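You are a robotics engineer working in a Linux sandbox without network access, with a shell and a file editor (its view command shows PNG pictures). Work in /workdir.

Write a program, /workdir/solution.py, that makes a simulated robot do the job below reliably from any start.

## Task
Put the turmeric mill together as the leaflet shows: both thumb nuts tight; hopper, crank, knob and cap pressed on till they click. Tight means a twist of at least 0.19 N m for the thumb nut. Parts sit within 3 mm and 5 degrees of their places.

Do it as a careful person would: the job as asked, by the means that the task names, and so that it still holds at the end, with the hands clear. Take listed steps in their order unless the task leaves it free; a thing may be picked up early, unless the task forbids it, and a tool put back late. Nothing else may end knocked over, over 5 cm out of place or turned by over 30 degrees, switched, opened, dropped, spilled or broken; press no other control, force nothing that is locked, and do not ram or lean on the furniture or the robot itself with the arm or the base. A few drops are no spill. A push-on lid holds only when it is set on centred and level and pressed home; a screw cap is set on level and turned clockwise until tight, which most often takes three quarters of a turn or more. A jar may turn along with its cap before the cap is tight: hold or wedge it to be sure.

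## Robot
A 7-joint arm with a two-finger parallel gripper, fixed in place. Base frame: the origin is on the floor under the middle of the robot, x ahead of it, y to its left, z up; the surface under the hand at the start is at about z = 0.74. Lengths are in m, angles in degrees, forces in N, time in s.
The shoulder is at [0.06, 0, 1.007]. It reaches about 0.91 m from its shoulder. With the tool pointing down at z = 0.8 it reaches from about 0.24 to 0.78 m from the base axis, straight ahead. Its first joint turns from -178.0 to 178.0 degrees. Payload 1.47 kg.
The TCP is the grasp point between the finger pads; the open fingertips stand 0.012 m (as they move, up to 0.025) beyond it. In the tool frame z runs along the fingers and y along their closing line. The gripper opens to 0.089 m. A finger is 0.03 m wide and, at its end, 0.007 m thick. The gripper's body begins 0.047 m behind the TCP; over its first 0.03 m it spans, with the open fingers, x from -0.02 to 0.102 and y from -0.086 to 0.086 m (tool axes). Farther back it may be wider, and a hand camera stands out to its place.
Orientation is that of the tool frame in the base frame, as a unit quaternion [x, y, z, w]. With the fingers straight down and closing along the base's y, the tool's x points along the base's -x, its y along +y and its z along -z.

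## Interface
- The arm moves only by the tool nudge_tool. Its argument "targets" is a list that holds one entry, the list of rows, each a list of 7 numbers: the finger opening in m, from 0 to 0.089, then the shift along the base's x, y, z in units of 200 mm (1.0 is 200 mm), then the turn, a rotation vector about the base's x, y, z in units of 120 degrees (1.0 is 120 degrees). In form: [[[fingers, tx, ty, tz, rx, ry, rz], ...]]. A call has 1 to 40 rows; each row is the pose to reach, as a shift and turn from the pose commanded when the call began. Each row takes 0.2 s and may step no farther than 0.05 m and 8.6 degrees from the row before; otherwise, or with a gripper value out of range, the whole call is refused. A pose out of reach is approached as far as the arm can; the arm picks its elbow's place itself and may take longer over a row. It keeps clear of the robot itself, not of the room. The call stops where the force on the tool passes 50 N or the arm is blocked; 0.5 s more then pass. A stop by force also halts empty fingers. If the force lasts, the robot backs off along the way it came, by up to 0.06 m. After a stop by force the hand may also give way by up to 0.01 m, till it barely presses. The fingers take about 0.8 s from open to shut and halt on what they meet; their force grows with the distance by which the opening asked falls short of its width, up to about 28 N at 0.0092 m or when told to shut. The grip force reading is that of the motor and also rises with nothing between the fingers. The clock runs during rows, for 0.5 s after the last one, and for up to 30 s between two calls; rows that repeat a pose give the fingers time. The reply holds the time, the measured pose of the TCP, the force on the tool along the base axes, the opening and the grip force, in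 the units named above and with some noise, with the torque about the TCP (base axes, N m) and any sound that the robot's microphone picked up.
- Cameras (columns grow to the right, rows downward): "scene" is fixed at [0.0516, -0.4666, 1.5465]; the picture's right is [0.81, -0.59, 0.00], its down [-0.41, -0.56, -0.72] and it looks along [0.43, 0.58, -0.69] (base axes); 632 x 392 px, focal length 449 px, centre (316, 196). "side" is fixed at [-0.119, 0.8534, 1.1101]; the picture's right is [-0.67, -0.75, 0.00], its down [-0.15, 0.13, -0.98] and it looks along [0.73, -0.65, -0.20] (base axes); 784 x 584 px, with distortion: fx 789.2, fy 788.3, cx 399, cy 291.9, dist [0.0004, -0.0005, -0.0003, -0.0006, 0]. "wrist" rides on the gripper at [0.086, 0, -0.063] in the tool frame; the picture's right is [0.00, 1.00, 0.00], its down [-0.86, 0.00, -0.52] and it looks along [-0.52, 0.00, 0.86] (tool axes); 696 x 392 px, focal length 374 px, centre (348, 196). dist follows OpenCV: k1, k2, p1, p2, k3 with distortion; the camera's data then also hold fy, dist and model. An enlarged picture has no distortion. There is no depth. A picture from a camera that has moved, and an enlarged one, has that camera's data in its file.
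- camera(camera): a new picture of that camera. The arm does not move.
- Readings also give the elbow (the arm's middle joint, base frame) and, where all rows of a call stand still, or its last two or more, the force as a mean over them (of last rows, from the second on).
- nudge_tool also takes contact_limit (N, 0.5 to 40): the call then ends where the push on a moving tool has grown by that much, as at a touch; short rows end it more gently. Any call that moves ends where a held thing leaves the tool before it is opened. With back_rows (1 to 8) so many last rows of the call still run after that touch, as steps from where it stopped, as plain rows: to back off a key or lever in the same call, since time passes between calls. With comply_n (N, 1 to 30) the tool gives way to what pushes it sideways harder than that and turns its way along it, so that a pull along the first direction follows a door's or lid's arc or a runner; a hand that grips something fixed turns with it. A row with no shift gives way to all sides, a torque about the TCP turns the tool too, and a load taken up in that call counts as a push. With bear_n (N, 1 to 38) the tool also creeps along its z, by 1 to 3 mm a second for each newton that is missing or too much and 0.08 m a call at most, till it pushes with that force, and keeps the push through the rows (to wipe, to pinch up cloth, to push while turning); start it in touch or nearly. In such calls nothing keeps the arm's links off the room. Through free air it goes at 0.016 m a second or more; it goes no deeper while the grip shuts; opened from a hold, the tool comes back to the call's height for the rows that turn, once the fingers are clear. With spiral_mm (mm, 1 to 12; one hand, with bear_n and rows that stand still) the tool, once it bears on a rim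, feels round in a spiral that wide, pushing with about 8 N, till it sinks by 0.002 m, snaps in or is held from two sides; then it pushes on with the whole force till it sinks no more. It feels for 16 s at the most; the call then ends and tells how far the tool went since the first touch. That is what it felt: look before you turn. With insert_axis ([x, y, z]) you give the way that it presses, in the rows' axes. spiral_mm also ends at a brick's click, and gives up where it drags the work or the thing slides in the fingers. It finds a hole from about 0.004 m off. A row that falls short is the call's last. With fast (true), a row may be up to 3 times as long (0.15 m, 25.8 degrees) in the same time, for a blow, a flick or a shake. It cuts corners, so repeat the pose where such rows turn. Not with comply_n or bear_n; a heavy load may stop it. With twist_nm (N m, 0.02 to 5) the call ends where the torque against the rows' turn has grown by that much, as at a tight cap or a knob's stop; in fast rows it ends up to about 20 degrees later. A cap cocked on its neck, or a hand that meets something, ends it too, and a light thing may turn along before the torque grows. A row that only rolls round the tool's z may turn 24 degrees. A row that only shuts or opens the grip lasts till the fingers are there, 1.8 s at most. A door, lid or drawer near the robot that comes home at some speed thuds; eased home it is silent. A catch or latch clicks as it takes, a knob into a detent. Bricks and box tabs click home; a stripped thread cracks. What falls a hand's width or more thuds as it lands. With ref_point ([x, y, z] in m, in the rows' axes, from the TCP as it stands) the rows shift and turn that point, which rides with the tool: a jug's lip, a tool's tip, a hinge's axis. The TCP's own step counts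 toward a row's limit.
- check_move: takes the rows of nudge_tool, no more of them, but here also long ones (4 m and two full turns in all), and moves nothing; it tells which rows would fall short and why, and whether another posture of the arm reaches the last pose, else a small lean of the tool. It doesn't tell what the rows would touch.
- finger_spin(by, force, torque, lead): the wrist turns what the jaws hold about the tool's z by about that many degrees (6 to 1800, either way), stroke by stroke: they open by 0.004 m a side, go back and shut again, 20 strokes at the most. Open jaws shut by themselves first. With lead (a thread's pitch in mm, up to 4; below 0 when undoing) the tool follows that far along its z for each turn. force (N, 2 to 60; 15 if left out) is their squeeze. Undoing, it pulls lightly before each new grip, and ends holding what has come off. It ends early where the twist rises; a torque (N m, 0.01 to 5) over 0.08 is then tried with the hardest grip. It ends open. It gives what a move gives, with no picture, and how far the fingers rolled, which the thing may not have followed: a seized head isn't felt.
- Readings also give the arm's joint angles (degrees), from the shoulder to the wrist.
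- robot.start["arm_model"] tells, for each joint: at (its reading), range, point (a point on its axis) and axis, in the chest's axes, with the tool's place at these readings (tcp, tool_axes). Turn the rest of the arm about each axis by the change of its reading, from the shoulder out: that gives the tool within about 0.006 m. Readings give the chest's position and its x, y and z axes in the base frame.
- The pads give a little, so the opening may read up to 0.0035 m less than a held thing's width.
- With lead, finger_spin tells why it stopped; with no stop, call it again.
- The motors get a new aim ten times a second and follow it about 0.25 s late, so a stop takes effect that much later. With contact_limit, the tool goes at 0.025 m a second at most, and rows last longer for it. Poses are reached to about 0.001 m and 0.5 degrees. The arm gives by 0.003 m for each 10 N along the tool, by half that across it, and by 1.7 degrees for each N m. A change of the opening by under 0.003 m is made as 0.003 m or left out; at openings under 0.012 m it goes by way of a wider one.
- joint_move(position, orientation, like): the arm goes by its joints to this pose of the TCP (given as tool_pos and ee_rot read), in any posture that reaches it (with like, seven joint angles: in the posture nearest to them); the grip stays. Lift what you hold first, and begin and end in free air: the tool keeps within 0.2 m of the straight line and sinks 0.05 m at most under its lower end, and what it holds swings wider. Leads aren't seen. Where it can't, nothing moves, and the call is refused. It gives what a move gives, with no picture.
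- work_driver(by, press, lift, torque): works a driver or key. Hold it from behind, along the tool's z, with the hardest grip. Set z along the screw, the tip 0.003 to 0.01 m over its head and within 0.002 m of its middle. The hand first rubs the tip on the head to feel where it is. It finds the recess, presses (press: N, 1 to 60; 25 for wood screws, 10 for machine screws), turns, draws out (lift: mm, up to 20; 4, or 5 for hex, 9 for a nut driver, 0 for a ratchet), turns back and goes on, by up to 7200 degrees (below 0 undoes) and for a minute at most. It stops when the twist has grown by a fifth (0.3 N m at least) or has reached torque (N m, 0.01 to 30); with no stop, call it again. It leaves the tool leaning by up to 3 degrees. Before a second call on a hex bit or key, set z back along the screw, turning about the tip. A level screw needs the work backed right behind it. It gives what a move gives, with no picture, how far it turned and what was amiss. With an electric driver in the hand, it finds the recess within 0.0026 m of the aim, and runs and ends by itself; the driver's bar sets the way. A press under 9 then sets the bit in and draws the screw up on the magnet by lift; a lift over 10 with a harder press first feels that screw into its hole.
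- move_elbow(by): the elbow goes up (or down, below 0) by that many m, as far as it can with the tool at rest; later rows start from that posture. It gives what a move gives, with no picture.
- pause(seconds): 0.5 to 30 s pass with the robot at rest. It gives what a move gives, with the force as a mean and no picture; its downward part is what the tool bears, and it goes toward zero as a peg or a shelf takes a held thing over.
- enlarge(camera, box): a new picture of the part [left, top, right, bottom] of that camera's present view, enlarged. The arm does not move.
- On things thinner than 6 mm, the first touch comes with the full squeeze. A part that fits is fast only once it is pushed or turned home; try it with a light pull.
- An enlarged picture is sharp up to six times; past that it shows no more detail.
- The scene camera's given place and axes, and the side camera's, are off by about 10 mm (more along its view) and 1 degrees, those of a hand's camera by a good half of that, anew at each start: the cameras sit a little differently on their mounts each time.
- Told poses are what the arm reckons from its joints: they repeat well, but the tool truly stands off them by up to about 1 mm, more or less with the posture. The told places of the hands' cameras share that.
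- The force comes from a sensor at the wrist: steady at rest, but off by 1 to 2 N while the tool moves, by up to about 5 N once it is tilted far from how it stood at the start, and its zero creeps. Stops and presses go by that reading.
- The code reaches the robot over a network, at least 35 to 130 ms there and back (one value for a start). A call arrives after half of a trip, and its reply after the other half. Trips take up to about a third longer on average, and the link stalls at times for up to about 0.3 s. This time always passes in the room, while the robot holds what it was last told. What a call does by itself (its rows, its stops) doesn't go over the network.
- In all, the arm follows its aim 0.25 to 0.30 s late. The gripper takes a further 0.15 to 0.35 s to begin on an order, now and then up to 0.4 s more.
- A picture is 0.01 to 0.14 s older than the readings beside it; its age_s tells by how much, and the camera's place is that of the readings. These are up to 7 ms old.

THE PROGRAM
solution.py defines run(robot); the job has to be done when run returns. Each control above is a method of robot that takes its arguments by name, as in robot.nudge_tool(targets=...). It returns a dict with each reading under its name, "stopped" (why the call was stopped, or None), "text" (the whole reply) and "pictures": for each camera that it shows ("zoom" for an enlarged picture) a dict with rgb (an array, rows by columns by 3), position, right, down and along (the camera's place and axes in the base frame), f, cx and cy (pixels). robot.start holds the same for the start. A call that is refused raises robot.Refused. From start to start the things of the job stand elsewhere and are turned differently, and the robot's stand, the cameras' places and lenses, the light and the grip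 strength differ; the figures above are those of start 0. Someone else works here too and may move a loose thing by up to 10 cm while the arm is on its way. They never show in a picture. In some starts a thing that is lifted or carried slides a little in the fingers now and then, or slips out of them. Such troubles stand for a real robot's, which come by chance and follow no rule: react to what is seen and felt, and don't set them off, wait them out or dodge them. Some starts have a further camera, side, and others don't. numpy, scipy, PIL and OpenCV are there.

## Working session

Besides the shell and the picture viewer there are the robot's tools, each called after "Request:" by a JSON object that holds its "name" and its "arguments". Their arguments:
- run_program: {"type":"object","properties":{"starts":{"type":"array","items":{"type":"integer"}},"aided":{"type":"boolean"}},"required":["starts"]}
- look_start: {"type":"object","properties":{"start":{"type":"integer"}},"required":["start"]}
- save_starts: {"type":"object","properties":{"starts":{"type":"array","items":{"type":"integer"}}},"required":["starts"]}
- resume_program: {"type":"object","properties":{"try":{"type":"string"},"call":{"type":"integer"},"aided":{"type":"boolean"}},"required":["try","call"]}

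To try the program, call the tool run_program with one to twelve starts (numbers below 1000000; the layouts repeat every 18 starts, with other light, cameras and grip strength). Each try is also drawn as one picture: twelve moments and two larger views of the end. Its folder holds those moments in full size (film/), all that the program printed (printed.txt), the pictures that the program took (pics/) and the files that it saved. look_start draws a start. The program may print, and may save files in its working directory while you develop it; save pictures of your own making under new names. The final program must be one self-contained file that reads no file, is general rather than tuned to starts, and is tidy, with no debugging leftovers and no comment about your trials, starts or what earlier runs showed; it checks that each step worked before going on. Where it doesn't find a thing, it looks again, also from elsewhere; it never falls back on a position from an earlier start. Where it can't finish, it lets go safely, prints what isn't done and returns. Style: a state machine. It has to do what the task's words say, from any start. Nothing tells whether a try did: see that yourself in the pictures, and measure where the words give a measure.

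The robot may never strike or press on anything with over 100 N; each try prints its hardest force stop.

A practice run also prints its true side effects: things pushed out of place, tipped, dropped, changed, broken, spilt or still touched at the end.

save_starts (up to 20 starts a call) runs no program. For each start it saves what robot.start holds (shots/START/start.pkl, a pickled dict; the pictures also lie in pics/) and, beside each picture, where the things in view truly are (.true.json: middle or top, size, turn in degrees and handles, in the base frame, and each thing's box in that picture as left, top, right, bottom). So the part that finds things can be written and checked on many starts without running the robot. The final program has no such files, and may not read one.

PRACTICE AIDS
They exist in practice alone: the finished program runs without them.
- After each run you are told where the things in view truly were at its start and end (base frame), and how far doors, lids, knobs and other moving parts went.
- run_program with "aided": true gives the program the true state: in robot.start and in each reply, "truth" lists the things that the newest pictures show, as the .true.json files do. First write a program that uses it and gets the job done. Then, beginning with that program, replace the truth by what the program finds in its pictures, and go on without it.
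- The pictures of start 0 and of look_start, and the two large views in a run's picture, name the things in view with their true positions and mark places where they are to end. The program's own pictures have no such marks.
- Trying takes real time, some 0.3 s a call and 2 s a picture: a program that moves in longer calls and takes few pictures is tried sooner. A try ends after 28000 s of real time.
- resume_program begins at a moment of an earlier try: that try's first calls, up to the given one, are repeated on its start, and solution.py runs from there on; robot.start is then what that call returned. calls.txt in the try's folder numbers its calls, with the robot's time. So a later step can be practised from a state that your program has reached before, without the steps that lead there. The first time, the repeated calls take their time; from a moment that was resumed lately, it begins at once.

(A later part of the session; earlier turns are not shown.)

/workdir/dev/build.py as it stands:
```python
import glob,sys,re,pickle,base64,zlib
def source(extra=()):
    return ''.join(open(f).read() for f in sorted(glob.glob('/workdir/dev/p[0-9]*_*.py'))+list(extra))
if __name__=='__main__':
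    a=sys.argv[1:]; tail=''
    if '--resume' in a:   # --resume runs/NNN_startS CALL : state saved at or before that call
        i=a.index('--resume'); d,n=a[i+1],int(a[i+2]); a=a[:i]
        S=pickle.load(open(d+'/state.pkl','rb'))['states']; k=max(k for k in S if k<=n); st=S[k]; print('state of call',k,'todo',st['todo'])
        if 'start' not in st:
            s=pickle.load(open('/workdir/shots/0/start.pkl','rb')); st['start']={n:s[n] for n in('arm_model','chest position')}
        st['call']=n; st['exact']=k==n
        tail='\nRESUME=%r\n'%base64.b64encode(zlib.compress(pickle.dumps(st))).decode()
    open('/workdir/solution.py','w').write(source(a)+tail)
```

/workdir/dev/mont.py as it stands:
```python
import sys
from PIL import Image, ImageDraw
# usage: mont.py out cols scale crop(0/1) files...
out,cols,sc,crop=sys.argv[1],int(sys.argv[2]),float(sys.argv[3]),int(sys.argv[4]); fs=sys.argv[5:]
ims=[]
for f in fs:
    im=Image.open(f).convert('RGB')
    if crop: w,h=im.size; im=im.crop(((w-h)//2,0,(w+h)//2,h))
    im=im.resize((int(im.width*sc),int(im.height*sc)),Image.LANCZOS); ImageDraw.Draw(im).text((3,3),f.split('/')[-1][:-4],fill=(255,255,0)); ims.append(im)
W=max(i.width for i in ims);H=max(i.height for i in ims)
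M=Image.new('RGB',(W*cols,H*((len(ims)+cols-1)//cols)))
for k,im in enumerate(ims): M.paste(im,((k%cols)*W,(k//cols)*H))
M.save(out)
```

View /tmp/m.jpg

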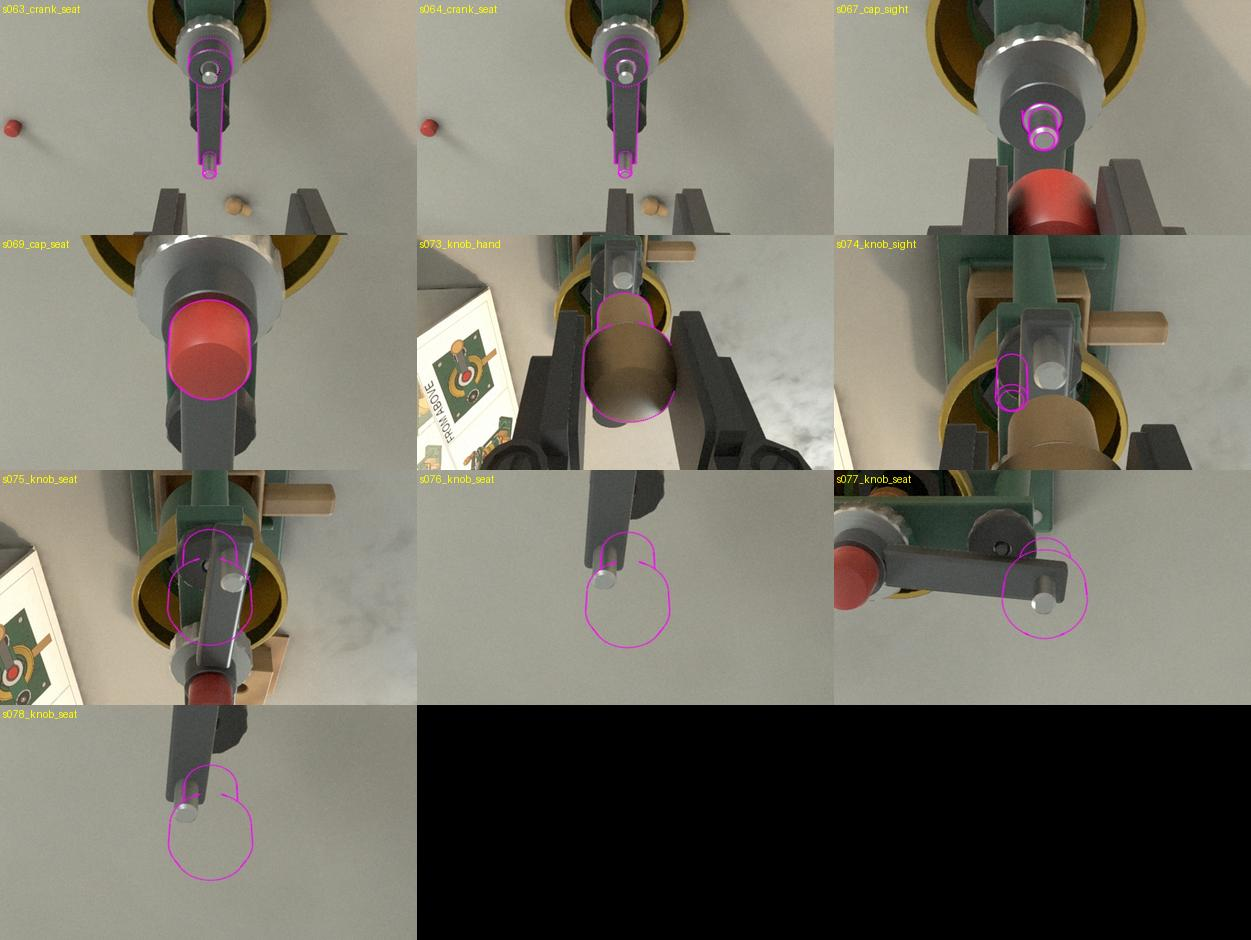

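```bash
cd /workdir; grep -v '^   #' runs/025_start7/log.txt | cut -c1-330 | head -70; grep -c thud runs/025_start*/log.txt
```

```text
  survey  #0 t 0.0
mount [-1.38 -2.58 -4.37] [-0.24  0.56 -0.29] mill [617.61  74.61 740.2 ] -89.82 0.64
  stock + ring burr(0.61,-0.06)0.89 thumb nut(0.54,-0.31)0.83 spindle h(0.57,0.38)0.82 bush(0.71,-0.23)0.81 thumb nut(0.41,0.23)0.80 bridge(0.67,0.24)0.77 knob(0.42,-0.09,T90)0.74 cap(0.89,-0.13)0.73 hopper(0.56,-0.16)0.71 crank(0.44,-0.33)0.71 knob(0.47,0.03,T90)0.68 auger(0.59,0.55)0.66 cone burr(0.46,0.30)0.62 fineness (0.57,
clutter 1553 near 1231 leaflet [(array([0.748, 0.388, 0.742]), 0.71)]
== pick ring burr #37 t 50.8 [0.606, -0.061, 0.74] tilt 0 lean 0 cost 0.83 seat
  found [0.05 0.1  0.2 ] [0.  0.  0.1] 0.93 s002
  lower_in ring burr #46 t 83.2
  route 98 18 z 222 cpu 1.5
  inhand [-0.04 -0.28 -0.  ] [ 0.   0.2 -0. ] 0.87 [ -0.1  -0.8 101.4] s003
  sight [ 0.05  0.01 88.3 ] [0.67] s004
  measure ring burr 1 [0.32 0.01 0.  ] [-0.1  0.1 -0.4] 0.89 s005
!! recover there is no way to take the scoop #57 99.3 [  4.6  -0.3 170.2]
  search  #58 t 100.9
  stock + scoop(0.44,0.01,T180)0.47 - knob(0.47,0.03,T90)0.28 s006
== pick scoop #62 t 106.0 [0.425, -0.002, 0.774] tilt 180 lean -35 cost 7.07 [ 0.49 -0.04  0.77]
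  found [-0.37 -0.   -0.33] [-0.  -0.  -0.4] 0.59 s007
  set_down scoop #71 t 125.6
  route 1 21 z 84 cpu 0.06
  inhand [ 0.88 -0.21 -0.62] [ 0.  0. -0.] 0.61 [ 111.5 -127.2   45.7] s008
== pick scoop #76 t 137.3 [0.491, -0.037, 0.77] tilt 90 lean -35 cost 4.36 [ 0.51 -0.06  0.74]
  found [-0.09  0.11 -0.1 ] [-0.   0.  -0.2] 0.4 s009
  search scoop #82 t 144.8
  stock + scoop(0.52,-0.03,T180)0.34 -  s010
  stock + scoop(0.49,-0.06,T180)0.45 - scoop(0.51,-0.04,T180)0.31 s011
== pick scoop #111 t 189.6 [0.497, -0.039, 0.774] tilt 180 lean -35 cost 5.65 [ 0.5  -0.03  0.77]
  stock + scoop(0.50,0.00,T180)0.29 - scoop(0.49,-0.06,T180)0.20 s012
  search scoop #115 t 208.9
  stock + spacer(0.31,0.26)0.66 - spacer(0.31,0.25)0.43 s013
  stock + scoop(0.49,-0.06)0.46 - scoop(0.50,0.00,T180)0.29 s014
== pick scoop #144 t 256.1 [0.498, -0.036, 0.74] tilt 0 lean 15 cost 3.15 seat
  stock +  - scoop(0.49,-0.06)0.11 s015
  search scoop #148 t 276.7
  stock + scoop(0.47,-0.06,T90)0.25 -  s016
  stock + scoop(0.52,-0.04,T90)0.51 - scoop(0.47,-0.06,T90)0.25 s017
== pick scoop #193 t 355.8 [0.494, -0.041, 0.766] tilt 90 lean 0 cost 1.16 [ 0.48 -0.06  0.77]
  found [ 0.25 -0.35  0.01] [-0.  -0.   0.3] 0.27 s018
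  search scoop #198 t 393.5
  stock + scoop(0.49,-0.06,T90)0.32 -  s019
  stock + scoop(0.48,-0.01,T90)0.54 - scoop(0.49,-0.06,T90)0.31 s020
== pick scoop #243 t 475.1 [0.51, -0.011, 0.766] tilt 90 lean -35 cost 5.38 [ 0.36 -0.22  0.74]
  stock + scoop(0.50,-0.03)0.32 - scoop(0.48,-0.02,T90)0.25 s021
  search scoop #247 t 511.3
  stock + scoop(0.50,-0.06,T180)0.50 - scoop(0.50,-0.03)0.32 s022
== pick scoop #292 t 595.9 [0.501, -0.041, 0.774] tilt 180 lean 55 cost 7.03 [ 0.51 -0.05  0.81]
  found [-0.32 -0.01  0.  ] [-0.   0.  -0.1] 0.01 s023
  search scoop #297 t 632.0
  stock + scoop(0.49,-0.06,T90)0.34 -  s024
  stock + scoop(0.50,-0.06,T180)0.49 - scoop(0.48,-0.06,T90)0.27 s025
== pick scoop #342 t 718.9 [0.501, -0.041, 0.774] tilt 180 lean 55 cost 7.01 [ 0.5  -0.06  0.81]
  found [ 0.26 -0.45  0.  ] [-0.   0.   0.1] 0.02 s026
  search scoop #347 t 755.8
  stock + scoop(0.50,-0.03,T180)0.31 -  s027
  stock + scoop(0.48,-0.02,T90)0.50 - scoop(0.50,-0.03,T180)0.31 s028
== pick scoop #392 t 839.8 [0.51, -0.014, 0.766] tilt 90 lean -35 cost 4.81 [ 0.36 -0.22  0.74]
  found [-0.02  0.01 -0.  ] [-0. -0.  0.] 0.37 s029
  search scoop #397 t 875.6
  stock + scoop(0.49,-0.07,T90)0.27 -  s030
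  stock + scoop(0.53,-0.04,T90)0.42 - scoop(0.49,-0.07,T90)0.27 s031
== pick scoop #442 t 958.9 [0.504, -0.049, 0.766] tilt 90 lean 0 cost 1.38 [ 0.48 -0.06  0.77]
  found [-0.23 -0.11 -0.02] [ 0.   0.  -0.4] 0.27 s032
  search scoop #447 t 994.8
  stock + scoop(0.49,-0.03,T90)0.49 -  s033
== pick scoop #492 t 1077.1 [0.51, -0.016, 0.766] tilt 90 lean -35 cost 4.46 [ 0.36 -0.22  0.74]
  stock + scoop(0.50,-0.04,T180)0.35 - scoop(0.49,-0.03,T90)0.24 s034
  search scoop #496 t 1113.3
  stock + scoop(0.49,-0.04,T90)0.45 - scoop(0.50,-0.05,T180)0.30 s035
== pick scoop #541 t 1196.8 [0.507, -0.02, 0.766] tilt 90 lean -35 cost 4.2 [ 0.36 -0.22  0.74]
  stock + scoop(0.61,0.20,T90)0.30 - scoop(0.49,-0.04,T90)0.24 s036
  search scoop #545 t 1233.0
  stock + scoop(0.49,-0.04,T90)0.52 - scoop(0.61,0.20,T90)0.30 s037
runs/025_start10/log.txt:0
runs/025_start3/log.txt:0
runs/025_start4/log.txt:0
runs/025_start5/log.txt:0
runs/025_start6/log.txt:1
runs/025_start7/log.txt:0
runs/025_start8/log.txt:0
runs/025_start9/log.txt:1
```

```bash
cd /workdir; for s in 3 4 5 8 9 10; do echo == $s; grep -n "thud" -B3 runs/025_start$s/log.txt | cut -c1-150; sed -n '/lower_in knob/,$p' runs/025_start$s/log.txt | cut -c1-170 | grep -v "route\|inhand" | head -22; done
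```

```text
== 3
  lower_in knob #444 t 984.9
  sight [ 67.42   0.28 187.96] [0.69, 0.85] s072
   #450 nudge_ 6 t 994.5 [ 67.2   0.1 173.8] F [-0.2 -0.9  2.7] w 26.0  
  measure knob 1 [-0.2   0.11  0.  ] [ 0.  -0.2 -0. ] 0.73 s073
  press knob #456 t 1000.4
   #460 nudge_ 3 t 1006.8 [ 65.8   0.7 211.2] F [-0.1 -0.5  1.7] w 0.0 stopped in row 8: the force on the tool changed by as much a 
   #461 nudge_ t 1008.4 [ 66.   -0.1 210.6] F [ 0.2 -0.6  8.6] w 0.0  
   #462 nudge_ t 1009.6 [ 65.8  -0.1 210.2] F [-0.2 -0.8 11.8] w 0.0  
   #463 nudge_ t 1010.9 [ 66.5  -1.  209.5] F [ 1.  -2.  13.8] w 0.0  {'heard': 'snap'}
  measure knob 1 [ 1.06 -0.78  0.  ] [ 0.  -0.2 -0. ] 0.82 s074
  inspect knob #468 t 1015.2
  knob at [ 67.03  -0.89 172.  ] s075
  measure scoop 1 [-0.38 -0.37  0.  ] [ 0.  -0.2 -0.2] 0.85 s076
END t 1019.6 cpu 70.69 todo 0
== 4
  lower_in knob #516 t 1115.2
  sight [ 66.84  -0.47 188.01] [0.73, 0.86] s080
   #522 nudge_ 6 t 1126.4 [ 66.4   0.2 174. ] F [ 0.  -0.4  2.1] w 25.5  
  measure knob 1 [2.14 0.13 0.  ] [0.4 0.  0. ] 0.8 s081
  measure knob 2 [1.24 0.2  1.41] [ 0.3 -0.1  0. ] 0.91 s082
  press knob #531 t 1137.9
   #535 nudge_ 3 t 1144.6 [ 67.2   0.2 210.7] F [0.  0.1 1.5] w 0.0  
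   #536 nudge_ t 1146.3 [ 67.7  -0.  210.3] F [ 0.  -0.2  9.2] w 0.0  
   #537 nudge_ t 1147.6 [ 67.7  -0.5 210. ] F [ 0.2 -0.4 12.5] w 0.0  
   #538 nudge_ t 1148.9 [ 68.6  -1.2 209. ] F [ 1.  -1.4 13.8] w 0.0  {'heard': 'snap'}
  measure knob 1 [ 2.01 -0.75  0.  ] [ 0.3  0.  -0. ] 0.9 s083
  measure knob 2 [ 1.85 -0.81 -0.11] [ 0.5  0.  -0. ] 0.9 s084
  inspect knob #546 t 1159.2
  knob at [ 67.89  -0.85 172.  ] s085
  measure scoop 1 [ 0.42 -0.3   0.  ] [-0.  -0.1 -0.3] 0.87 s086
END t 1164.8 cpu 84.57 todo 0
== 5
  lower_in knob #451 t 998.9
  sight [ 66.78  -1.13 187.96] [0.71, 0.86] s072
   #457 nudge_ 6 t 1008.2 [ 66.9  -0.6 174.1] F [-0.3 -0.1  1.6] w 26.0  
  measure knob 1 [-0.02 -0.68  0.  ] [ 0.1 -0.1 -0. ] 0.72 s073
  press knob #463 t 1014.1
   #467 nudge_ 3 t 1020.6 [ 66.3  -0.5 211. ] F [-0.8  0.   0.8] w 0.0 stopped in row 8: the force on the tool changed by as much a 
   #468 nudge_ t 1022.2 [ 66.4  -0.6 210.3] F [-0.5 -0.2  7.8] w 0.0  
   #469 nudge_ t 1023.5 [ 67.   -1.3 209.3] F [-0.1 -1.2 10.4] w 0.0  {'heard': 'snap'}
  measure knob 1 [ 1.06 -1.25  0.  ] [-0.  -0.1  0. ] 0.86 s074
  measure knob 2 [ 1.22 -1.34  0.32] [ 0.2 -0.1  0. ] 0.9 s075
  inspect knob #477 t 1032.9
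  knob at [ 67.52  -1.45 172.  ] s076
   #485 nudge_ 5 t 1043.9 [ 67.8  -1.6 190.1] F [-0.3 -0.1 -0.4] w 41.6  
   #487 nudge_ 8 t 1046.8 [ 67.7  -0.1 172.1] F [-0.6  0.6 -0.1] w 26.0  
  inspect  #489 t 1049.7
  knob at [ 66.85  -0.32 172.  ] s077
  measure scoop 1 [-0.32 -0.31  0.  ] [ 0.  -0.2 -0.2] 0.88 s078
END t 1056.6 cpu 65.15 todo 0
== 8
  lower_in knob #527 t 1198.4
  sight [ 66.9   -1.1  188.02] [0.7, 0.84] s077
   #533 nudge_ 6 t 1209.2 [ 67.2  -1.  173.6] F [-0.1  0.   0.7] w 25.5  
  measure knob 1 [ 2.16 -0.96  0.  ] [ 0.4  0.  -0. ] 0.75 s078
  measure knob 2 [1.25 0.02 2.17] [ 0.2 -0.1  0. ] 0.59 s079
  press knob #542 t 1220.7
   #546 nudge_ 3 t 1227.7 [ 67.4   0.5 211.2] F [-0.3  0.7 -0.7] w 0.0  
   #547 nudge_ t 1229.3 [ 67.2  -0.6 209.8] F [0.3 0.7 5.8] w 0.0  
   #548 nudge_ t 1230.6 [ 67.1  -1.1 209.5] F [0.2 0.7 7.9] w 0.0  
   #549 nudge_ t 1231.9 [ 67.7  -1.6 208.6] F [ 1.1 -0.6 10.8] w 0.0  {'heard': 'snap'}
  measure knob 1 [ 1.03 -0.77  0.  ] [0.1 0.  0. ] 0.87 s080
  inspect knob #554 t 1236.8
  knob at [ 66.99  -0.76 172.  ] s081
  measure scoop 1 [-1.32 -0.53  0.  ] [ 0.1 -0.   0.2] 0.82 s082
END t 1241.8 cpu 160.04 todo 0
== 9
53-   #144 nudge_ 5 t 231.2 [-133.9 -132.4   17.7] F [-0.2 -0.4 -0.3] w 32.0  
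54-  lower_in cone burr #146 t 234.3
55-  route 1 26 z 97 cpu 0.09
56:   #147 nudge_ t 238.5 [ -74.2 -130.3  212.3] F [-0.1 -0.5 -0.5] w 4.4 stopped in row 18: the held thing left the tool; the command {'heard': 'thud
  lower_in knob #457 t 1026.4
  sight [ 66.71   0.25 188.01] [0.77, 0.86] s074
   #463 nudge_ 6 t 1037.3 [ 67.    0.7 173.6] F [-0.6 -1.3 -0.8] w 26.0  
  measure knob 1 [2.44 0.76 0.  ] [ 0.3 -0.2  0. ] 0.87 s075
  measure knob 2 [1.17 0.7  1.61] [ 0.3 -0.1  0. ] 0.89 s076
  press knob #472 t 1048.6
   #476 nudge_ 3 t 1055.6 [ 67.5   1.1 211.3] F [-0.9 -1.5  0.3] w 0.0 stopped in row 8: the force on the tool changed by as much a 
   #477 nudge_ t 1057.2 [ 68.2   0.1 210.7] F [-0.2 -2.   7.5] w 0.0  
   #478 nudge_ t 1058.5 [ 68.3   0.  210.4] F [-0.5 -2.  10. ] w 0.0  
   #479 nudge_ t 1059.7 [ 68.1  -0.6 210.1] F [-0.5 -2.4 13.4] w 0.0  
   #480 nudge_ t 1061.0 [ 69.1  -0.6 209.3] F [ 0.  -3.3 16.6] w 0.0  {'heard': 'snap'}
  measure knob 1 [ 2.98 -0.82  0.  ] [0.3 0.  0. ] 0.89 s077
  measure knob 2 [ 2.71 -0.75 -0.17] [0.6 0.1 0. ] 0.89 s078
  inspect knob #488 t 1070.8
  knob at [ 68.8   -0.67 172.  ] s079
  measure scoop 1 [ 0.34 -0.18  0.  ] [-0.  -0.3  0.5] 0.74 s080
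END t 1075.3 cpu 67.19 todo 0
== 10
  lower_in knob #443 t 978.2
  sight [ 67.08   5.34 188.02] [0.7, 0.8] s072
   #449 nudge_ 6 t 987.9 [ 66.9   3.2 173.9] F [ 0.2 -0.4  0.3] w 25.5  
  measure knob 1 [-0.49  1.47  0.  ] [ 0.  0. -0.] 0.24 s073
  measure knob 2 [0.29 1.55 1.16] [-0. -0. -0.] 0.22 s074
  measure knob 3 [0.56 3.22 1.63] [ 0.2 -0.1  0. ] 0.82 s075
  press knob #461 t 1002.8
   #465 nudge_ 3 t 1011.1 [ 66.6   2.9 211. ] F [ 0.   0.1 -0.2] w 0.0  
   #466 nudge_ t 1012.7 [ 66.8   2.3 210.6] F [0.2 0.3 6.6] w 0.0  
   #467 nudge_ t 1014.0 [ 67.2   2.1 209.4] F [ 0.8 -0.7  9.5] w 0.0  {'heard': 'snap'}
  measure knob 1 [1.39 2.37 0.  ] [ 0.3 -0.1  0. ] 0.93 s076
  measure knob 2 [0.89 2.41 0.66] [ 0.3 -0.1 -0. ] 0.89 s077
  inspect knob #475 t 1023.6
  knob at [ 66.52   2.61 172.  ] s078
   #483 nudge_ 5 t 1034.3 [ 66.2   2.6 190.1] F [-0.2  0.3 -1.2] w 41.5  
   #485 nudge_ 8 t 1037.4 [ 66.4   0.5 172.1] F [ 0.6 -0.3 -1.2] w 25.8  
  inspect  #487 t 1040.3
  knob at [ 66.36   1.54 172.  ] s079
   #496 nudge_ 5 t 1052.8 [ 65.9   1.9 189.8] F [-0.3  0.2 -1.2] w 42.5  
   #498 nudge_ 8 t 1055.7 [ 66.3   0.4 171.9] F [ 0.2  0.3 -1.1] w 25.5  
  inspect  #500 t 1058.4
  knob at [ 66.53   1.   172.  ] s080
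```

```bash
cd /workdir; grep "stock" runs/025_start7/log.txt | head -1; python3 dev/mont.py /tmp/m.jpg 2 0.9 0 runs/025_start7/s00[6789]*.jpg; python3 - <<'E'
import json,glob
from PIL import Image
print(Image.open('/workdir/runs/025_start7/s001_stock.jpg').size)
E
cat runs/025_start7/printed.txt | head; ls shots | head -30
```

```text
  stock + ring burr(0.61,-0.06)0.89 thumb nut(0.54,-0.31)0.83 spindle h(0.57,0.38)0.82 bush(0.71,-0.23)0.81 thumb nut(0.41,0.23)0.80 bridge(0.67,0.24)0.77 knob(0.42,-0.09,T90)0.74 cap(0.89,-0.13)0.73 hopper(0.56,-0.16)0.71 crank(0.44,-0.33)0.71 knob(0.47,0.03,T90)0.68 auger(0.59,0.55)0.66 cone burr(0.46,0.30)0.62 fineness (0.57,-0.25)0.62 spacer(0.31,0.26)0.49 scoop(0.44,-0.02)0.31 spindle(0.57,0.38)0.79 -  s001
(696, 392)
! 99 scoop there is no way to take the scoop
! 1749 scoop the scoop could not be brought to its place
Stopped: the scoop could not be brought to its place. Not done: scoop, spindle, spacer, cone burr, auger, hopper, bridge, bush, thumb nut, thumb nut, fineness ring, crank, cap, knob.
0
1
10
11
12
13
14
15
16
17
2
3
4
5
6
7
8
9
```

View /tmp/m.jpg

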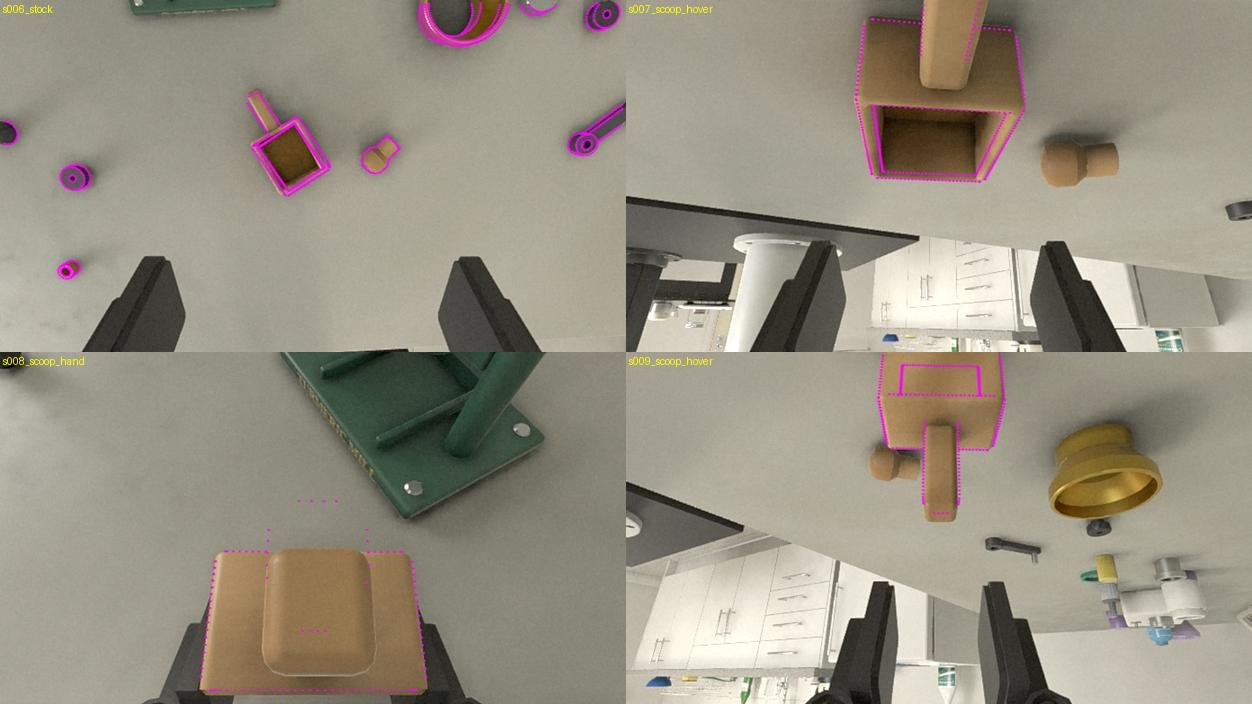

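View /workdir/runs/025_start7/s001_stock.jpg

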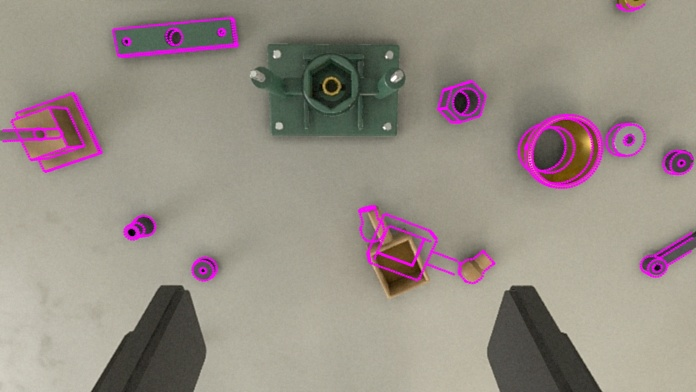

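```bash
cd /workdir; cat dev/p3_vision.py; cat dev/meas.py; cat dev/t_stock.py
```

```text
# ---------------------------------------------------------------- seeing

WIDE_OPEN = 0.089
TOLD_CAMERA = Pose([0.0862, 0, -0.0632], turn([0, -31.13, 0]) @ turn([0, 0, 90]))


class View:
    """A picture with its camera. The camera's x is right, its y down, its z ahead."""

    def __init__(self, picture, mount, opening=WIDE_OPEN):
        axes = np.array([picture["right"], picture["down"], picture["along"]]).T
        self.told = Pose(picture["position"], Rotation.from_matrix(axes).as_matrix())
        self.mount = mount
        self.f, self.centre = picture["f"], np.array([picture["cx"], picture["cy"]]) - 0.5
        self.rgb = np.ascontiguousarray(picture["rgb"])
        self.extent = np.array(self.rgb.shape[1::-1])
        self.tones = cv2.GaussianBlur(np.log(self.rgb.astype(np.float32) + 20), (0, 0), 0.8)
        self.tool = self.told @ TOLD_CAMERA.inverse()
        self.opening = opening

    @property
    def camera(self):
        return self.told @ self.mount

    @cached_property
    def fingers(self):
        return finger_shape(self.opening), self.tool

    def project(self, P):
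        Q = self.camera.inner(P)
        return self.centre + self.f * Q[..., :2] / np.maximum(Q[..., 2:], 1e-3)

    def rays(self, pixels):
        Q = (np.asarray(pixels, float) - self.centre) / self.f
        return np.concatenate([Q, np.ones_like(Q[..., :1])], -1) @ self.camera.R.T

    def at_height(self, pixels, z):
        rays, eye = self.rays(pixels), self.camera.p
        return eye + rays * (z - eye[2]) / np.minimum(rays[..., 2:], -1e-3)

    def pixel_size(self, point):
        return max(self.camera.inner(point)[2], 0.02) / self.f

    def shows(self, pixels, margin=2):
        return ((pixels > margin) & (pixels < self.extent - 1 - margin)).all(-1)

    def sample(self, image, pixels):
        pixels = np.asarray(pixels, np.float32)
        flat = pixels.reshape(len(pixels), -1, 2)
        values = cv2.remap(image, flat, None, cv2.INTER_LINEAR, borderMode=cv2.BORDER_REPLICATE)
        return values.reshape(pixels.shape[:-1] + image.shape[2:])

    def silhouette(self, shape, pose):
        mask = np.zeros(self.extent[::-1], np.uint8)
        for lump in shape.lumps:
            points = pose.outer(lump)
            pixels = self.project(points[self.camera.inner(points)[:, 2] > 0.02])
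            if len(pixels) > 2:
                cv2.fillConvexPoly(mask, cv2.convexHull(np.int32(pixels * 8)), 1, shift=3)
        return mask


class Outline:
    """The edges of a shape that one view should show."""

    NOISE = 0.012
    CLEAR = 0.03

    def __init__(self, view, shape, pose, screens=(), count=60):
        self.view = view
        eye = view.camera.p
        self.pixel = view.pixel_size(pose.outer(shape.middle))
        P, T = shape.edges(pose.inner(eye), max(shape.size / count, 2.5 * self.pixel))
        seen = view.shows(view.project(pose.outer(P)), 3)
        for screen, place in (view.fingers, *screens):
            seen &= ~screen.hides(place.inner(pose.outer(P)), place.inner(eye))
        self.P, self.T, self.share = P[seen], T[seen], seen.mean()

    def pixels(self, pose):
        """Where the edge points fall, and the directions across the edges."""
        pixels = self.view.project(pose.outer(self.P))
        along = unit(self.view.project(pose.outer(self.P + 0.1 * MM * self.T)) - pixels)
        return pixels, along[:, ::-1] * [-1, 1]

    def match(self, pose, reach):
        """The likeliest edge within reach pixels of each point: its offset, normal and strength."""
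        pixels, across = self.pixels(pose)
        span = int(reach) + 1
        line = pixels[:, None] + np.arange(-span - 2, span + 3)[:, None] * across[:, None]
        beside = across[:, None, ::-1] * [-1, 1]
        tones = sum(self.view.sample(self.view.tones, line + k * beside) for k in (-1.5, 0, 1.5)) / 3
        slope = np.linalg.norm(tones[:, 2:] - tones[:, :-2], axis=2) / 2
        steps = np.arange(-span, span + 1)
        left, mid, right = slope[:, :-2], slope[:, 1:-1], slope[:, 2:]
        strength = np.where((mid > left) & (mid >= right), np.clip(mid - self.NOISE, 0, None), 0)
        strength = strength / (strength + self.CLEAR)
        best = (strength * np.exp(-2 * (steps / reach) ** 2)).argmax(1)
        pick = np.arange(len(best)), best
        bend = np.minimum(left[pick] - 2 * mid[pick] + right[pick], -1e-9)
        return steps[best] + np.clip(0.5 * (left[pick] - right[pick]) / bend, -0.5, 0.5), across, strength[pick]

    def equations(self, pose, pivot, reach):
        """How far (mm) each point is from its edge, and how shifting and turning the shape or the camera acts on that."""
        reach = max(reach * MM / self.pixel, 2.0)
        offset, across, strength = self.match(pose, reach)
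        X, camera = pose.outer(self.P), self.view.camera
        Q = camera.inner(X)
        pull = np.c_[across, -(across * Q[:, :2]).sum(1) / Q[:, 2]]
        push = pull @ camera.R.T
        degree = math.radians(1) / MM
        J = np.c_[push, np.cross(X - pivot, push) * degree, -pull, -np.cross(Q, pull) * degree]
        size = Q[:, 2] / self.view.f / MM
        return J, offset * size, strength / (0.4 + size) ** 2, reach * size / 2.5

    def support(self, pose):
        """For each point, how plainly the picture has an edge there (0 to 1)."""
        reach = max(0.7 * MM / self.pixel, 2.0)
        offset, _, strength = self.match(pose, reach)
        return np.minimum(1.5 * strength, 1) * np.exp(-3 * (offset / reach) ** 2)


def fit(views, shape, pose, slack, reaches=(3, 2, 1.2, 0.7, 0.5), screens=(), pivot=None, axes=None, mount=None):
    """Draws a shape onto the edges in the views. Returns its pose and the share of its edges that is seen.

    slack tells how far it may be off: three shifts (mm) and three turns (degrees) along the axes.
    A given mount is the camera's, and is put right as well.
    """
    pivot = shape.middle if pivot is None else pivot
    axes = np.eye(3) if axes is None else axes
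    slack = np.r_[slack, (10, 10, 10, 1, 1, 1) if mount else np.zeros(6)]
    ways = np.kron(np.diag([1, 1, 0, 0]), axes) + np.kron(np.diag([0, 0, 1, 1]), np.eye(3))
    ways = (ways * slack)[:, slack > 0]
    gone = np.zeros(ways.shape[1])
    drawn_at = None
    for reach in reaches:
        if drawn_at is None or mount or np.any(np.array(pose.gap(drawn_at)) > (0.8 * MM, 2)):
            outlines = [Outline(view, shape, pose, screens) for view in views]
            outlines, drawn_at = [outline for outline in outlines if len(outline.P) > 5], pose
        if not outlines:
            return pose, 0.0
        rows = [outline.equations(pose, pose.outer(pivot), reach) for outline in outlines]
        J, miss, weight, scale = (np.concatenate(column) for column in zip(*rows))
        J, x = J @ ways, np.zeros(len(gone))
        for _ in range(5):
            w = weight / (1 + ((J @ x - miss) / scale) ** 2) ** 2
            x = np.linalg.solve(J.T @ (w[:, None] * J) + np.eye(len(x)), J.T @ (w * miss) - gone)
        gone += x
        step = ways @ x
        pose = pose.turned(step[3:6], pose.outer(pivot)).shifted(step[:3] * MM)
        if mount:
            mount.p, mount.R = mount.outer(step[6:9] * MM), mount.R @ turn(step[9:])
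    return pose, float(np.concatenate([outline.support(pose) for outline in outlines]).mean())


# A hue is the pair log(red / green), log(blue / green), less the table's: its angle, spread and least size.
HUES = {"red": (-3, 22, 0.45), "orange": (-45, 16, 0.55), "wood": (-56, 14, 0.24),
        "brass": (-75, 12, 0.33), "green": (196, 25, 0.18)}


def shades(view):
    return cv2.GaussianBlur(np.log(view.rgb.astype(np.float32) + 8), (0, 0), 0.8)


def ramp(value, none, full):
    return np.clip((value - none) / (full - none), 0, 1)


def blurred(image, sigma):
    return cv2.GaussianBlur(image, (0, 0), sigma)


def widened(mask, radius):
    return cv2.dilate(mask, cv2.getStructuringElement(cv2.MORPH_ELLIPSE, (2 * int(radius) + 1,) * 2))


class Finder:
    """Searches one view for shapes that rest on the table: by colour first, then by their edges."""

    GRID = 36

    def __init__(self, view, table_shade, table_z, screens=()):
        self.view, self.table_z, self.screens = view, table_z, screens
        self.pixel = view.pixel_size(view.at_height(view.centre, table_z))
        self.free = np.ones(view.extent[::-1], np.float32)
        for shape, pose in (view.fingers, *screens):
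            self.free[widened(view.silhouette(shape, pose), 1 + 2 * MM / self.pixel) > 0] = 0
        red, green, blue = cv2.split(shades(view) - table_shade.astype(np.float32))
        self.strength, self.hue = cv2.cartToPolar(red - green, blue - green, angleInDegrees=True)
        light = (red + green + blue) / 3
        self.contrast = light - self.surroundings(np.where(self.free > 0, light, 0))

    def surroundings(self, image):
        """The median over a hand's width about each pixel."""
        small = cv2.resize(image, None, fx=self.pixel / 0.005, fy=self.pixel / 0.005, interpolation=cv2.INTER_AREA)
        small = cv2.medianBlur(np.uint8(np.clip(small * 64 + 160, 0, 255)), 21)
        return cv2.resize((np.float32(small) - 160) / 64, image.shape[::-1])

    @lru_cache(maxsize=16)
    def colour(self, name):
        """For each pixel, how well it suits a colour (0 to 1)."""
        if name in HUES:
            angle, spread, least = HUES[name]
            suits = np.exp(-0.5 * (wrap(self.hue - angle) / spread) ** 4) * ramp(self.strength, 0.75 * least, 1.15 * least)
        elif name == "dark":
            suits = ramp(self.strength, 0.24, 0.14) * ramp(self.contrast, -0.3, -0.6)
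        else:
            detail = np.abs(self.contrast - blurred(self.contrast, 2 * MM / self.pixel))
            suits = ramp(self.strength, 0.26, 0.16) * ramp(blurred(detail, 3 * MM / self.pixel), 0.012, 0.05)
            suits *= ramp(self.contrast, -1.0, -0.7)
        return np.float32(suits * self.free)

    def seeds(self, colour, size):
        """Pixels about which a thing of this colour and size may lie."""
        amount = blurred(self.colour(colour), size / 6 / self.pixel)
        span = 2 * int(size / 2.5 / self.pixel) + 1
        rows, columns = np.nonzero((amount == cv2.dilate(amount, np.ones((span, span)))) & (amount > 0.15))
        seeds = []
        for k in np.argsort(-amount[rows, columns]):
            pixel = np.array([columns[k], rows[k]], float)
            if all(np.abs(pixel - other).max() > span / 2 for other in seeds):
                seeds.append(pixel)
        return seeds

    def patch(self, pixel, size, colour):
        """A coarse view about a pixel, with the edge strength in eight directions and the colour."""
        view, half = self.view, int(1.4 * self.GRID)
        scale = min(1.0, self.GRID * view.pixel_size(view.at_height(pixel, self.table_z)) / size)
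        patch = copy.copy(view)
        patch.f, patch.centre = view.f * scale, (view.centre - pixel) * scale + half
        patch.extent = np.array([2 * half + 1] * 2)
        span = round(patch.extent[0] / scale)
        corner = np.array([[1, 0, (span - 1) / 2 - pixel[0]], [0, 1, (span - 1) / 2 - pixel[1]]])
        tones, colour, free = (cv2.resize(cv2.warpAffine(layer, corner, (span, span)), tuple(patch.extent),
                                          interpolation=cv2.INTER_AREA)
                               for layer in (view.tones, self.colour(colour), self.free))
        gx, gy = (cv2.Sobel(tones, -1, *way, scale=1 / 8) for way in ((1, 0), (0, 1)))
        slopes = np.array([np.linalg.norm(gx * way[0] + gy * way[1], axis=2) for way in map(level, np.arange(8) * 22.5)])
        slopes = np.clip(slopes - np.roll(slopes, 4, 0) - Outline.NOISE, 0, None) * (cv2.erode(free, None) > 0.9)
        edges = np.array([blurred(cv2.dilate(layer / (layer + 0.05), None), 0.8) for layer in np.float32(slopes)])
        return patch, edges, colour

    def slide(self, patch, edges, colour, shape, pose, reach):
        """Slides a shape over a patch. Returns the best score and the pose that has it."""
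        middle = pose.outer(shape.middle)
        way = pose.inner(patch.camera.p) - shape.middle
        P, T = shape.sketch(15 * round(heading(way) / 15), 10 * round(angle_between(way, UP) / 10))
        pixels = patch.project(pose.outer(P))
        along = patch.project(pose.outer(P + MM * T)) - pixels
        layer = np.round(np.arctan2(along[:, 0], -along[:, 1]) / np.pi * 8).astype(int) % 8
        column, row = np.clip(np.round(pixels).astype(int) - reach, 0, patch.extent - 2 * reach - 1).T
        windows = np.lib.stride_tricks.sliding_window_view(edges, (2 * reach + 1,) * 2, (1, 2))
        inside = patch.silhouette(shape, pose)[reach:-reach, reach:-reach]
        rim = widened(inside, 4) - widened(inside, 1)
        kernel = np.float32(inside / max(inside.sum(), 1) - 0.7 * rim / max(rim.sum(), 1))
        score = windows[layer, row, column].mean(0) * (0.2 + cv2.matchTemplate(colour, kernel, cv2.TM_CCORR))
        best = np.array(np.unravel_index(score.argmax(), score.shape))[::-1] - reach
        return score.max(), pose.shifted(patch.at_height(patch.project(middle) + best, middle[2]) - middle)

    def suit(self, shape, pose, colour):
        """How well the colour fills a shape's silhouette and ends at its rim."""
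        inside = self.view.silhouette(shape, pose)
        gap = 1 + 1.5 * MM / self.pixel
        rim = widened(inside, 3 * gap) - widened(inside, gap)
        shares = [(self.colour(colour) * mask).sum() / max((self.free * mask).sum(), 1) for mask in (inside, rim)]
        return float(ramp(shares[0], 0, 0.6) * (1 - 0.7 * shares[1]))

    def search(self, shape, colour, stance, yaws, within):
        """Yields (score, pose) for each place where the shape may stand in its stance."""
        height = self.table_z + stance.outer(shape.middle)[2]
        for seed in self.seeds(colour, shape.size):
            spot = self.view.at_height(seed, height)
            if not within(spot):
                continue
            patch = self.patch(seed, shape.size, colour)
            poses = [upright([0, 0, self.table_z], yaw) @ stance for yaw in yaws]
            poses = [pose.shifted(spot - pose.outer(shape.middle)) for pose in poses]
            tries = sorted((self.slide(*patch, shape, pose, self.GRID // 2) for pose in poses), key=lambda t: -t[0])
            tries = [self.slide(*patch, shape, pose, 4) for _, pose in tries[:6]]
            score, pose = max(tries, key=lambda t: t[0])
            if score > 0.12:
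                yield self.judge(shape, colour, pose, len(yaws) > 1)

    def judge(self, shape, colour, pose, turns):
        """Fits a shape that is roughly in place. Returns its score and pose."""
        reach = max(shape.size / self.GRID * 1.5, 2.5 * self.pixel) / MM
        pose, support = fit([self.view], shape, pose, (5, 5, 0, 0, 0, 10 * turns),
                            reach * np.array([1, 0.7, 0.4, 0.2]), self.screens)
        seen = min(1.0, 1.25 * Outline(self.view, shape, pose, self.screens).share)
        return support * seen * self.suit(shape, pose, colour), pose

import sys,pickle; sys.path.insert(0,'/workdir/dev')
import build; exec(build.source())
def overlay(view,items,scale=1):
    im=cv2.resize(view.rgb,None,fx=scale,fy=scale,interpolation=cv2.INTER_CUBIC)
    im=(255*(im/255.)**0.7).astype(np.uint8)
    for sh,pose,*scr in items:
        o=Outline(view,sh,pose,scr[0] if scr else ())
        for u in (o.pixels(pose)[0]+.5)*scale-.5: cv2.circle(im,(int(round(u[0]*16)),int(round(u[1]*16))),12,(255,0,255),-1,cv2.LINE_AA,4)
    return im
def save(name,ims,cols):
    H=max(i.shape[0] for i in ims);W=max(i.shape[1] for i in ims)
    M=np.zeros((H*((len(ims)+cols-1)//cols),W*cols,3),np.uint8)
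    for k,i in enumerate(ims): M[k//cols*H:k//cols*H+i.shape[0],k%cols*W:k%cols*W+i.shape[1]]=i
    cv2.imwrite('/workdir/pics/'+name+'.png',M[:,:,::-1])
def tri(views,pix):
    A=np.zeros((3,3));b=np.zeros(3)
    for v,u in zip(views,pix):
        d=unit(v.rays(np.array(u)));M=np.eye(3)-np.outer(d,d);A+=M;b+=M@v.camera.p
    X=np.linalg.solve(A,b);return X,[np.round(v.project(X)-u,1) for v,u in zip(views,pix)]
def alledges(sh,eye,step):
    parts=[e for pc in sh.pieces for e in pc.edges(eye,step)]
    return np.vstack([p for p,_ in parts]),np.vstack([t for _,t in parts])
def dimfit(views,make,dims,pose,mount=None,reaches=(4,3,2,1.5,1,1,.7,.7),free='xyw',fixed=(),count=70,posestiff=1e-3):
    names=[k for k in dims if k not in fixed]
    def place(x): 
        d=dict(zip(free,x)); return pose.turned([d.get('u',0),d.get('v',0),d.get('w',0)]).shifted(MM*np.array([d.get('x',0),d.get('y',0),d.get('z',0)]))
    for reach in reaches:
        sh=make(**dims); Js=[];rs=[];ws=[];ss=[]
        for v in views:
            eye=pose.inner(v.camera.p); ps=v.pixel_size(pose.outer(sh.middle)); step=max(sh.size/count,2.5*ps)*1.0137
            P,T=alledges(sh,eye,step); seen=~sh.hides(P,eye)&v.shows(v.project(pose.outer(P)),3)
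            if seen.sum()<10: continue
            o=Outline.__new__(Outline);o.view=v;o.P=P[seen];o.T=T[seen]
            rp=max(reach*MM/ps,2); o.pixel=ps; of,n,w=o.match(pose,rp); q=o.pixels(pose)[0]+of[:,None]*n
            f=lambda PP,po,cam=None:((v.project(po.outer(PP),cam)-q)*n).sum(1)
            r=f(o.P,pose); J=[(f(o.P,place(.01*e))-r)/.01 for e in np.eye(len(free))]
            for k in names:
                P2=alledges(make(**{**dims,k:dims[k]+1e-4}),eye,step)[0]
                J.append((f(P2[seen],pose)-r)/1e-4 if len(P2)==len(P) else 0*r)
            if mount is not None:
                J+=[(f(o.P,pose,v.camera@Pose(.01*MM*e[:3],turn(.01*e[3:])))-r)/.01 for e in np.eye(6)]
            Js.append(np.array(J).T);rs.append(r);ws.append(w);ss.append(0*r+rp/2.5)
        J=np.vstack(Js);r=np.concatenate(rs);w0=np.concatenate(ws);s=np.concatenate(ss);x=np.zeros(J.shape[1])
        st=np.r_[np.full(len(free),posestiff),np.full(len(names),10.),np.full(0 if mount is None else 6,.1)]
        for _ in range(5):
            w=w0/(1+((r+J@x)/s)**2)**2; x=-np.linalg.solve(J.T@(w[:,None]*J)+np.diag(st),J.T@(w*r))
        pose=place(x[:len(free)])
        for k,d in zip(names,x[len(free):]): dims[k]+=d
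        if mount is not None:
            m=mount@Pose(MM*x[-6:-3],turn(x[-3:])); mount.p,mount.R=m.p,m.R
        e=r+J@x
    print('rms px',np.sqrt((w*e*e).sum()/w.sum()).round(2),'pose',pose.p.round(4),round(pose.yaw,2),{k:round(float(v),2) for k,v in dims.items()})
    if mount is not None: print('mount',(mount.p/MM).round(2),turn_vector(mount.R).round(3))
    return pose

def truth(start):
    import json,glob
    T={}
    for f in glob.glob(f'/workdir/shots/{start%18}/pics/*.true.json'):
        d=json.load(open(f))
        for t in (d if isinstance(d,list) else d['things']): T[(t['name'],tuple(t['centre']))]=t
    return list(T.values())
NAMES={'catch scoop':'scoop','six-sided ring burr':'ring burr','mill spindle':'spindle','brass spacer':'spacer','cone burr':'cone burr','feed auger':'auger','bearing bridge':'bridge','flanged bush':'bush','fineness ring':'fineness ring','brass hopper':'hopper','thumb nut':'thumb nut','mill crank':'crank','crank knob':'knob','red spindle cap':'cap'}
def true_pose(t):
    n=NAMES[t['name']]; x,y,z=t['centre']; w=t['yaw']; p=upright([x,y,0.7405],w)
    if n=='scoop': p=p@Pose([0,.02,0])
    if n=='crank': p=p@Pose([-.0315,0,0])
    if n=='spindle': p=p.shifted([0,0,.004])
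    if n=='knob': p=Pose([x,y,.7535],turn([0,0,w])@turn([0,-90,0]))@Pose([0,0,-.019])
    return n,p
def true_things(s): return [true_pose(t) for t in truth(s) if t['name'] in NAMES]
SURVEYS=(0,1,2,3,4,6,7,9,12,15)
def survey(s,m=None):
    m=m or Pose(); return [View(d,m) for d in pickle.load(open(f'/workdir/runs/010_start{s}/survey.pkl','rb'))],m
def csurvey(s):
    p,R=pickle.load(open('/workdir/dev/mounts.pkl','rb'))[s]; return survey(s,Pose(p,R))[0]

KINDS={k.name:k for k in [MILL,LEAFLET,HOLDER]+[j.kind for j in JOBS]}
def runstate(run):
    import glob
    d=glob.glob(f'/workdir/runs/{run:03d}_*')[0] if isinstance(run,int) else '/workdir/runs/'+run
    return d,pickle.load(open(d+'/state.pkl','rb'))
def runviews(run):
    import glob
    d,S=runstate(run); st=S['states'][min(S['states'])]; m=Pose(*st['mount'])
    files=sorted(f for f in glob.glob(d+'/pics/*.png') if not f.split('/')[-1].startswith('000'))
    class L(dict):
        def __missing__(s,n):
            k=[v[0] for v in S['views']].index(n); _,p,R,f,c,o=S['views'][k]
            return View(dict(rgb=cv2.imread(files[k])[:,:,::-1],position=p,right=R[:,0],down=R[:,1],along=R[:,2],f=f,cx=c[0]+.5,cy=c[1]+.5),m,o)
    V=L(); V.calls=[v[0] for v in S['views']]; V.files=files; return V
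def runthings(run,call):
    d,S=runstate(run); st=S['states'][max(k for k in S['states'] if k<=call)]
    return [Thing(KINDS[n],Pose(p,R),sc,lo) for n,p,R,sc,lo in st['things']],st
exec(open('/workdir/dev/meas.py').read())
import time
for s in map(int,sys.argv[1:]):
    V=csurvey(s)[:6]; t=time.time(); b=Bench(None,None)
    b.table_shade=np.median(np.vstack([shades(v)[60:260:4,150:550:4].reshape(-1,3) for v in V]),0); b.table_z=.7405
    a=pickle.load(open(f'/workdir/dev/fix{s}.pkl','rb')); b.mill=Thing(MILL,Pose(*a[:2]),loose=False); b.things=[b.mill]; b.find_leaflet(V)
    b.take_stock(V); b.find_clutter(V); T=true_things(s); line=[]
    for th in b.things:
        if th.loose and th.kind is not HOLDER:
            d=min(np.linalg.norm((th.pose.p-p.p)[:2]) for n,p in T if n==th.kind.name)/MM
            line.append(f'{th.kind.name[:6]} {th.score:.2f}'+(f'!!{th.middle[:2].round(2)}' if d>6 else ''))
    print(s,round(time.time()-t),len(line),len(b.clutter),' '.join(line),flush=True)
```

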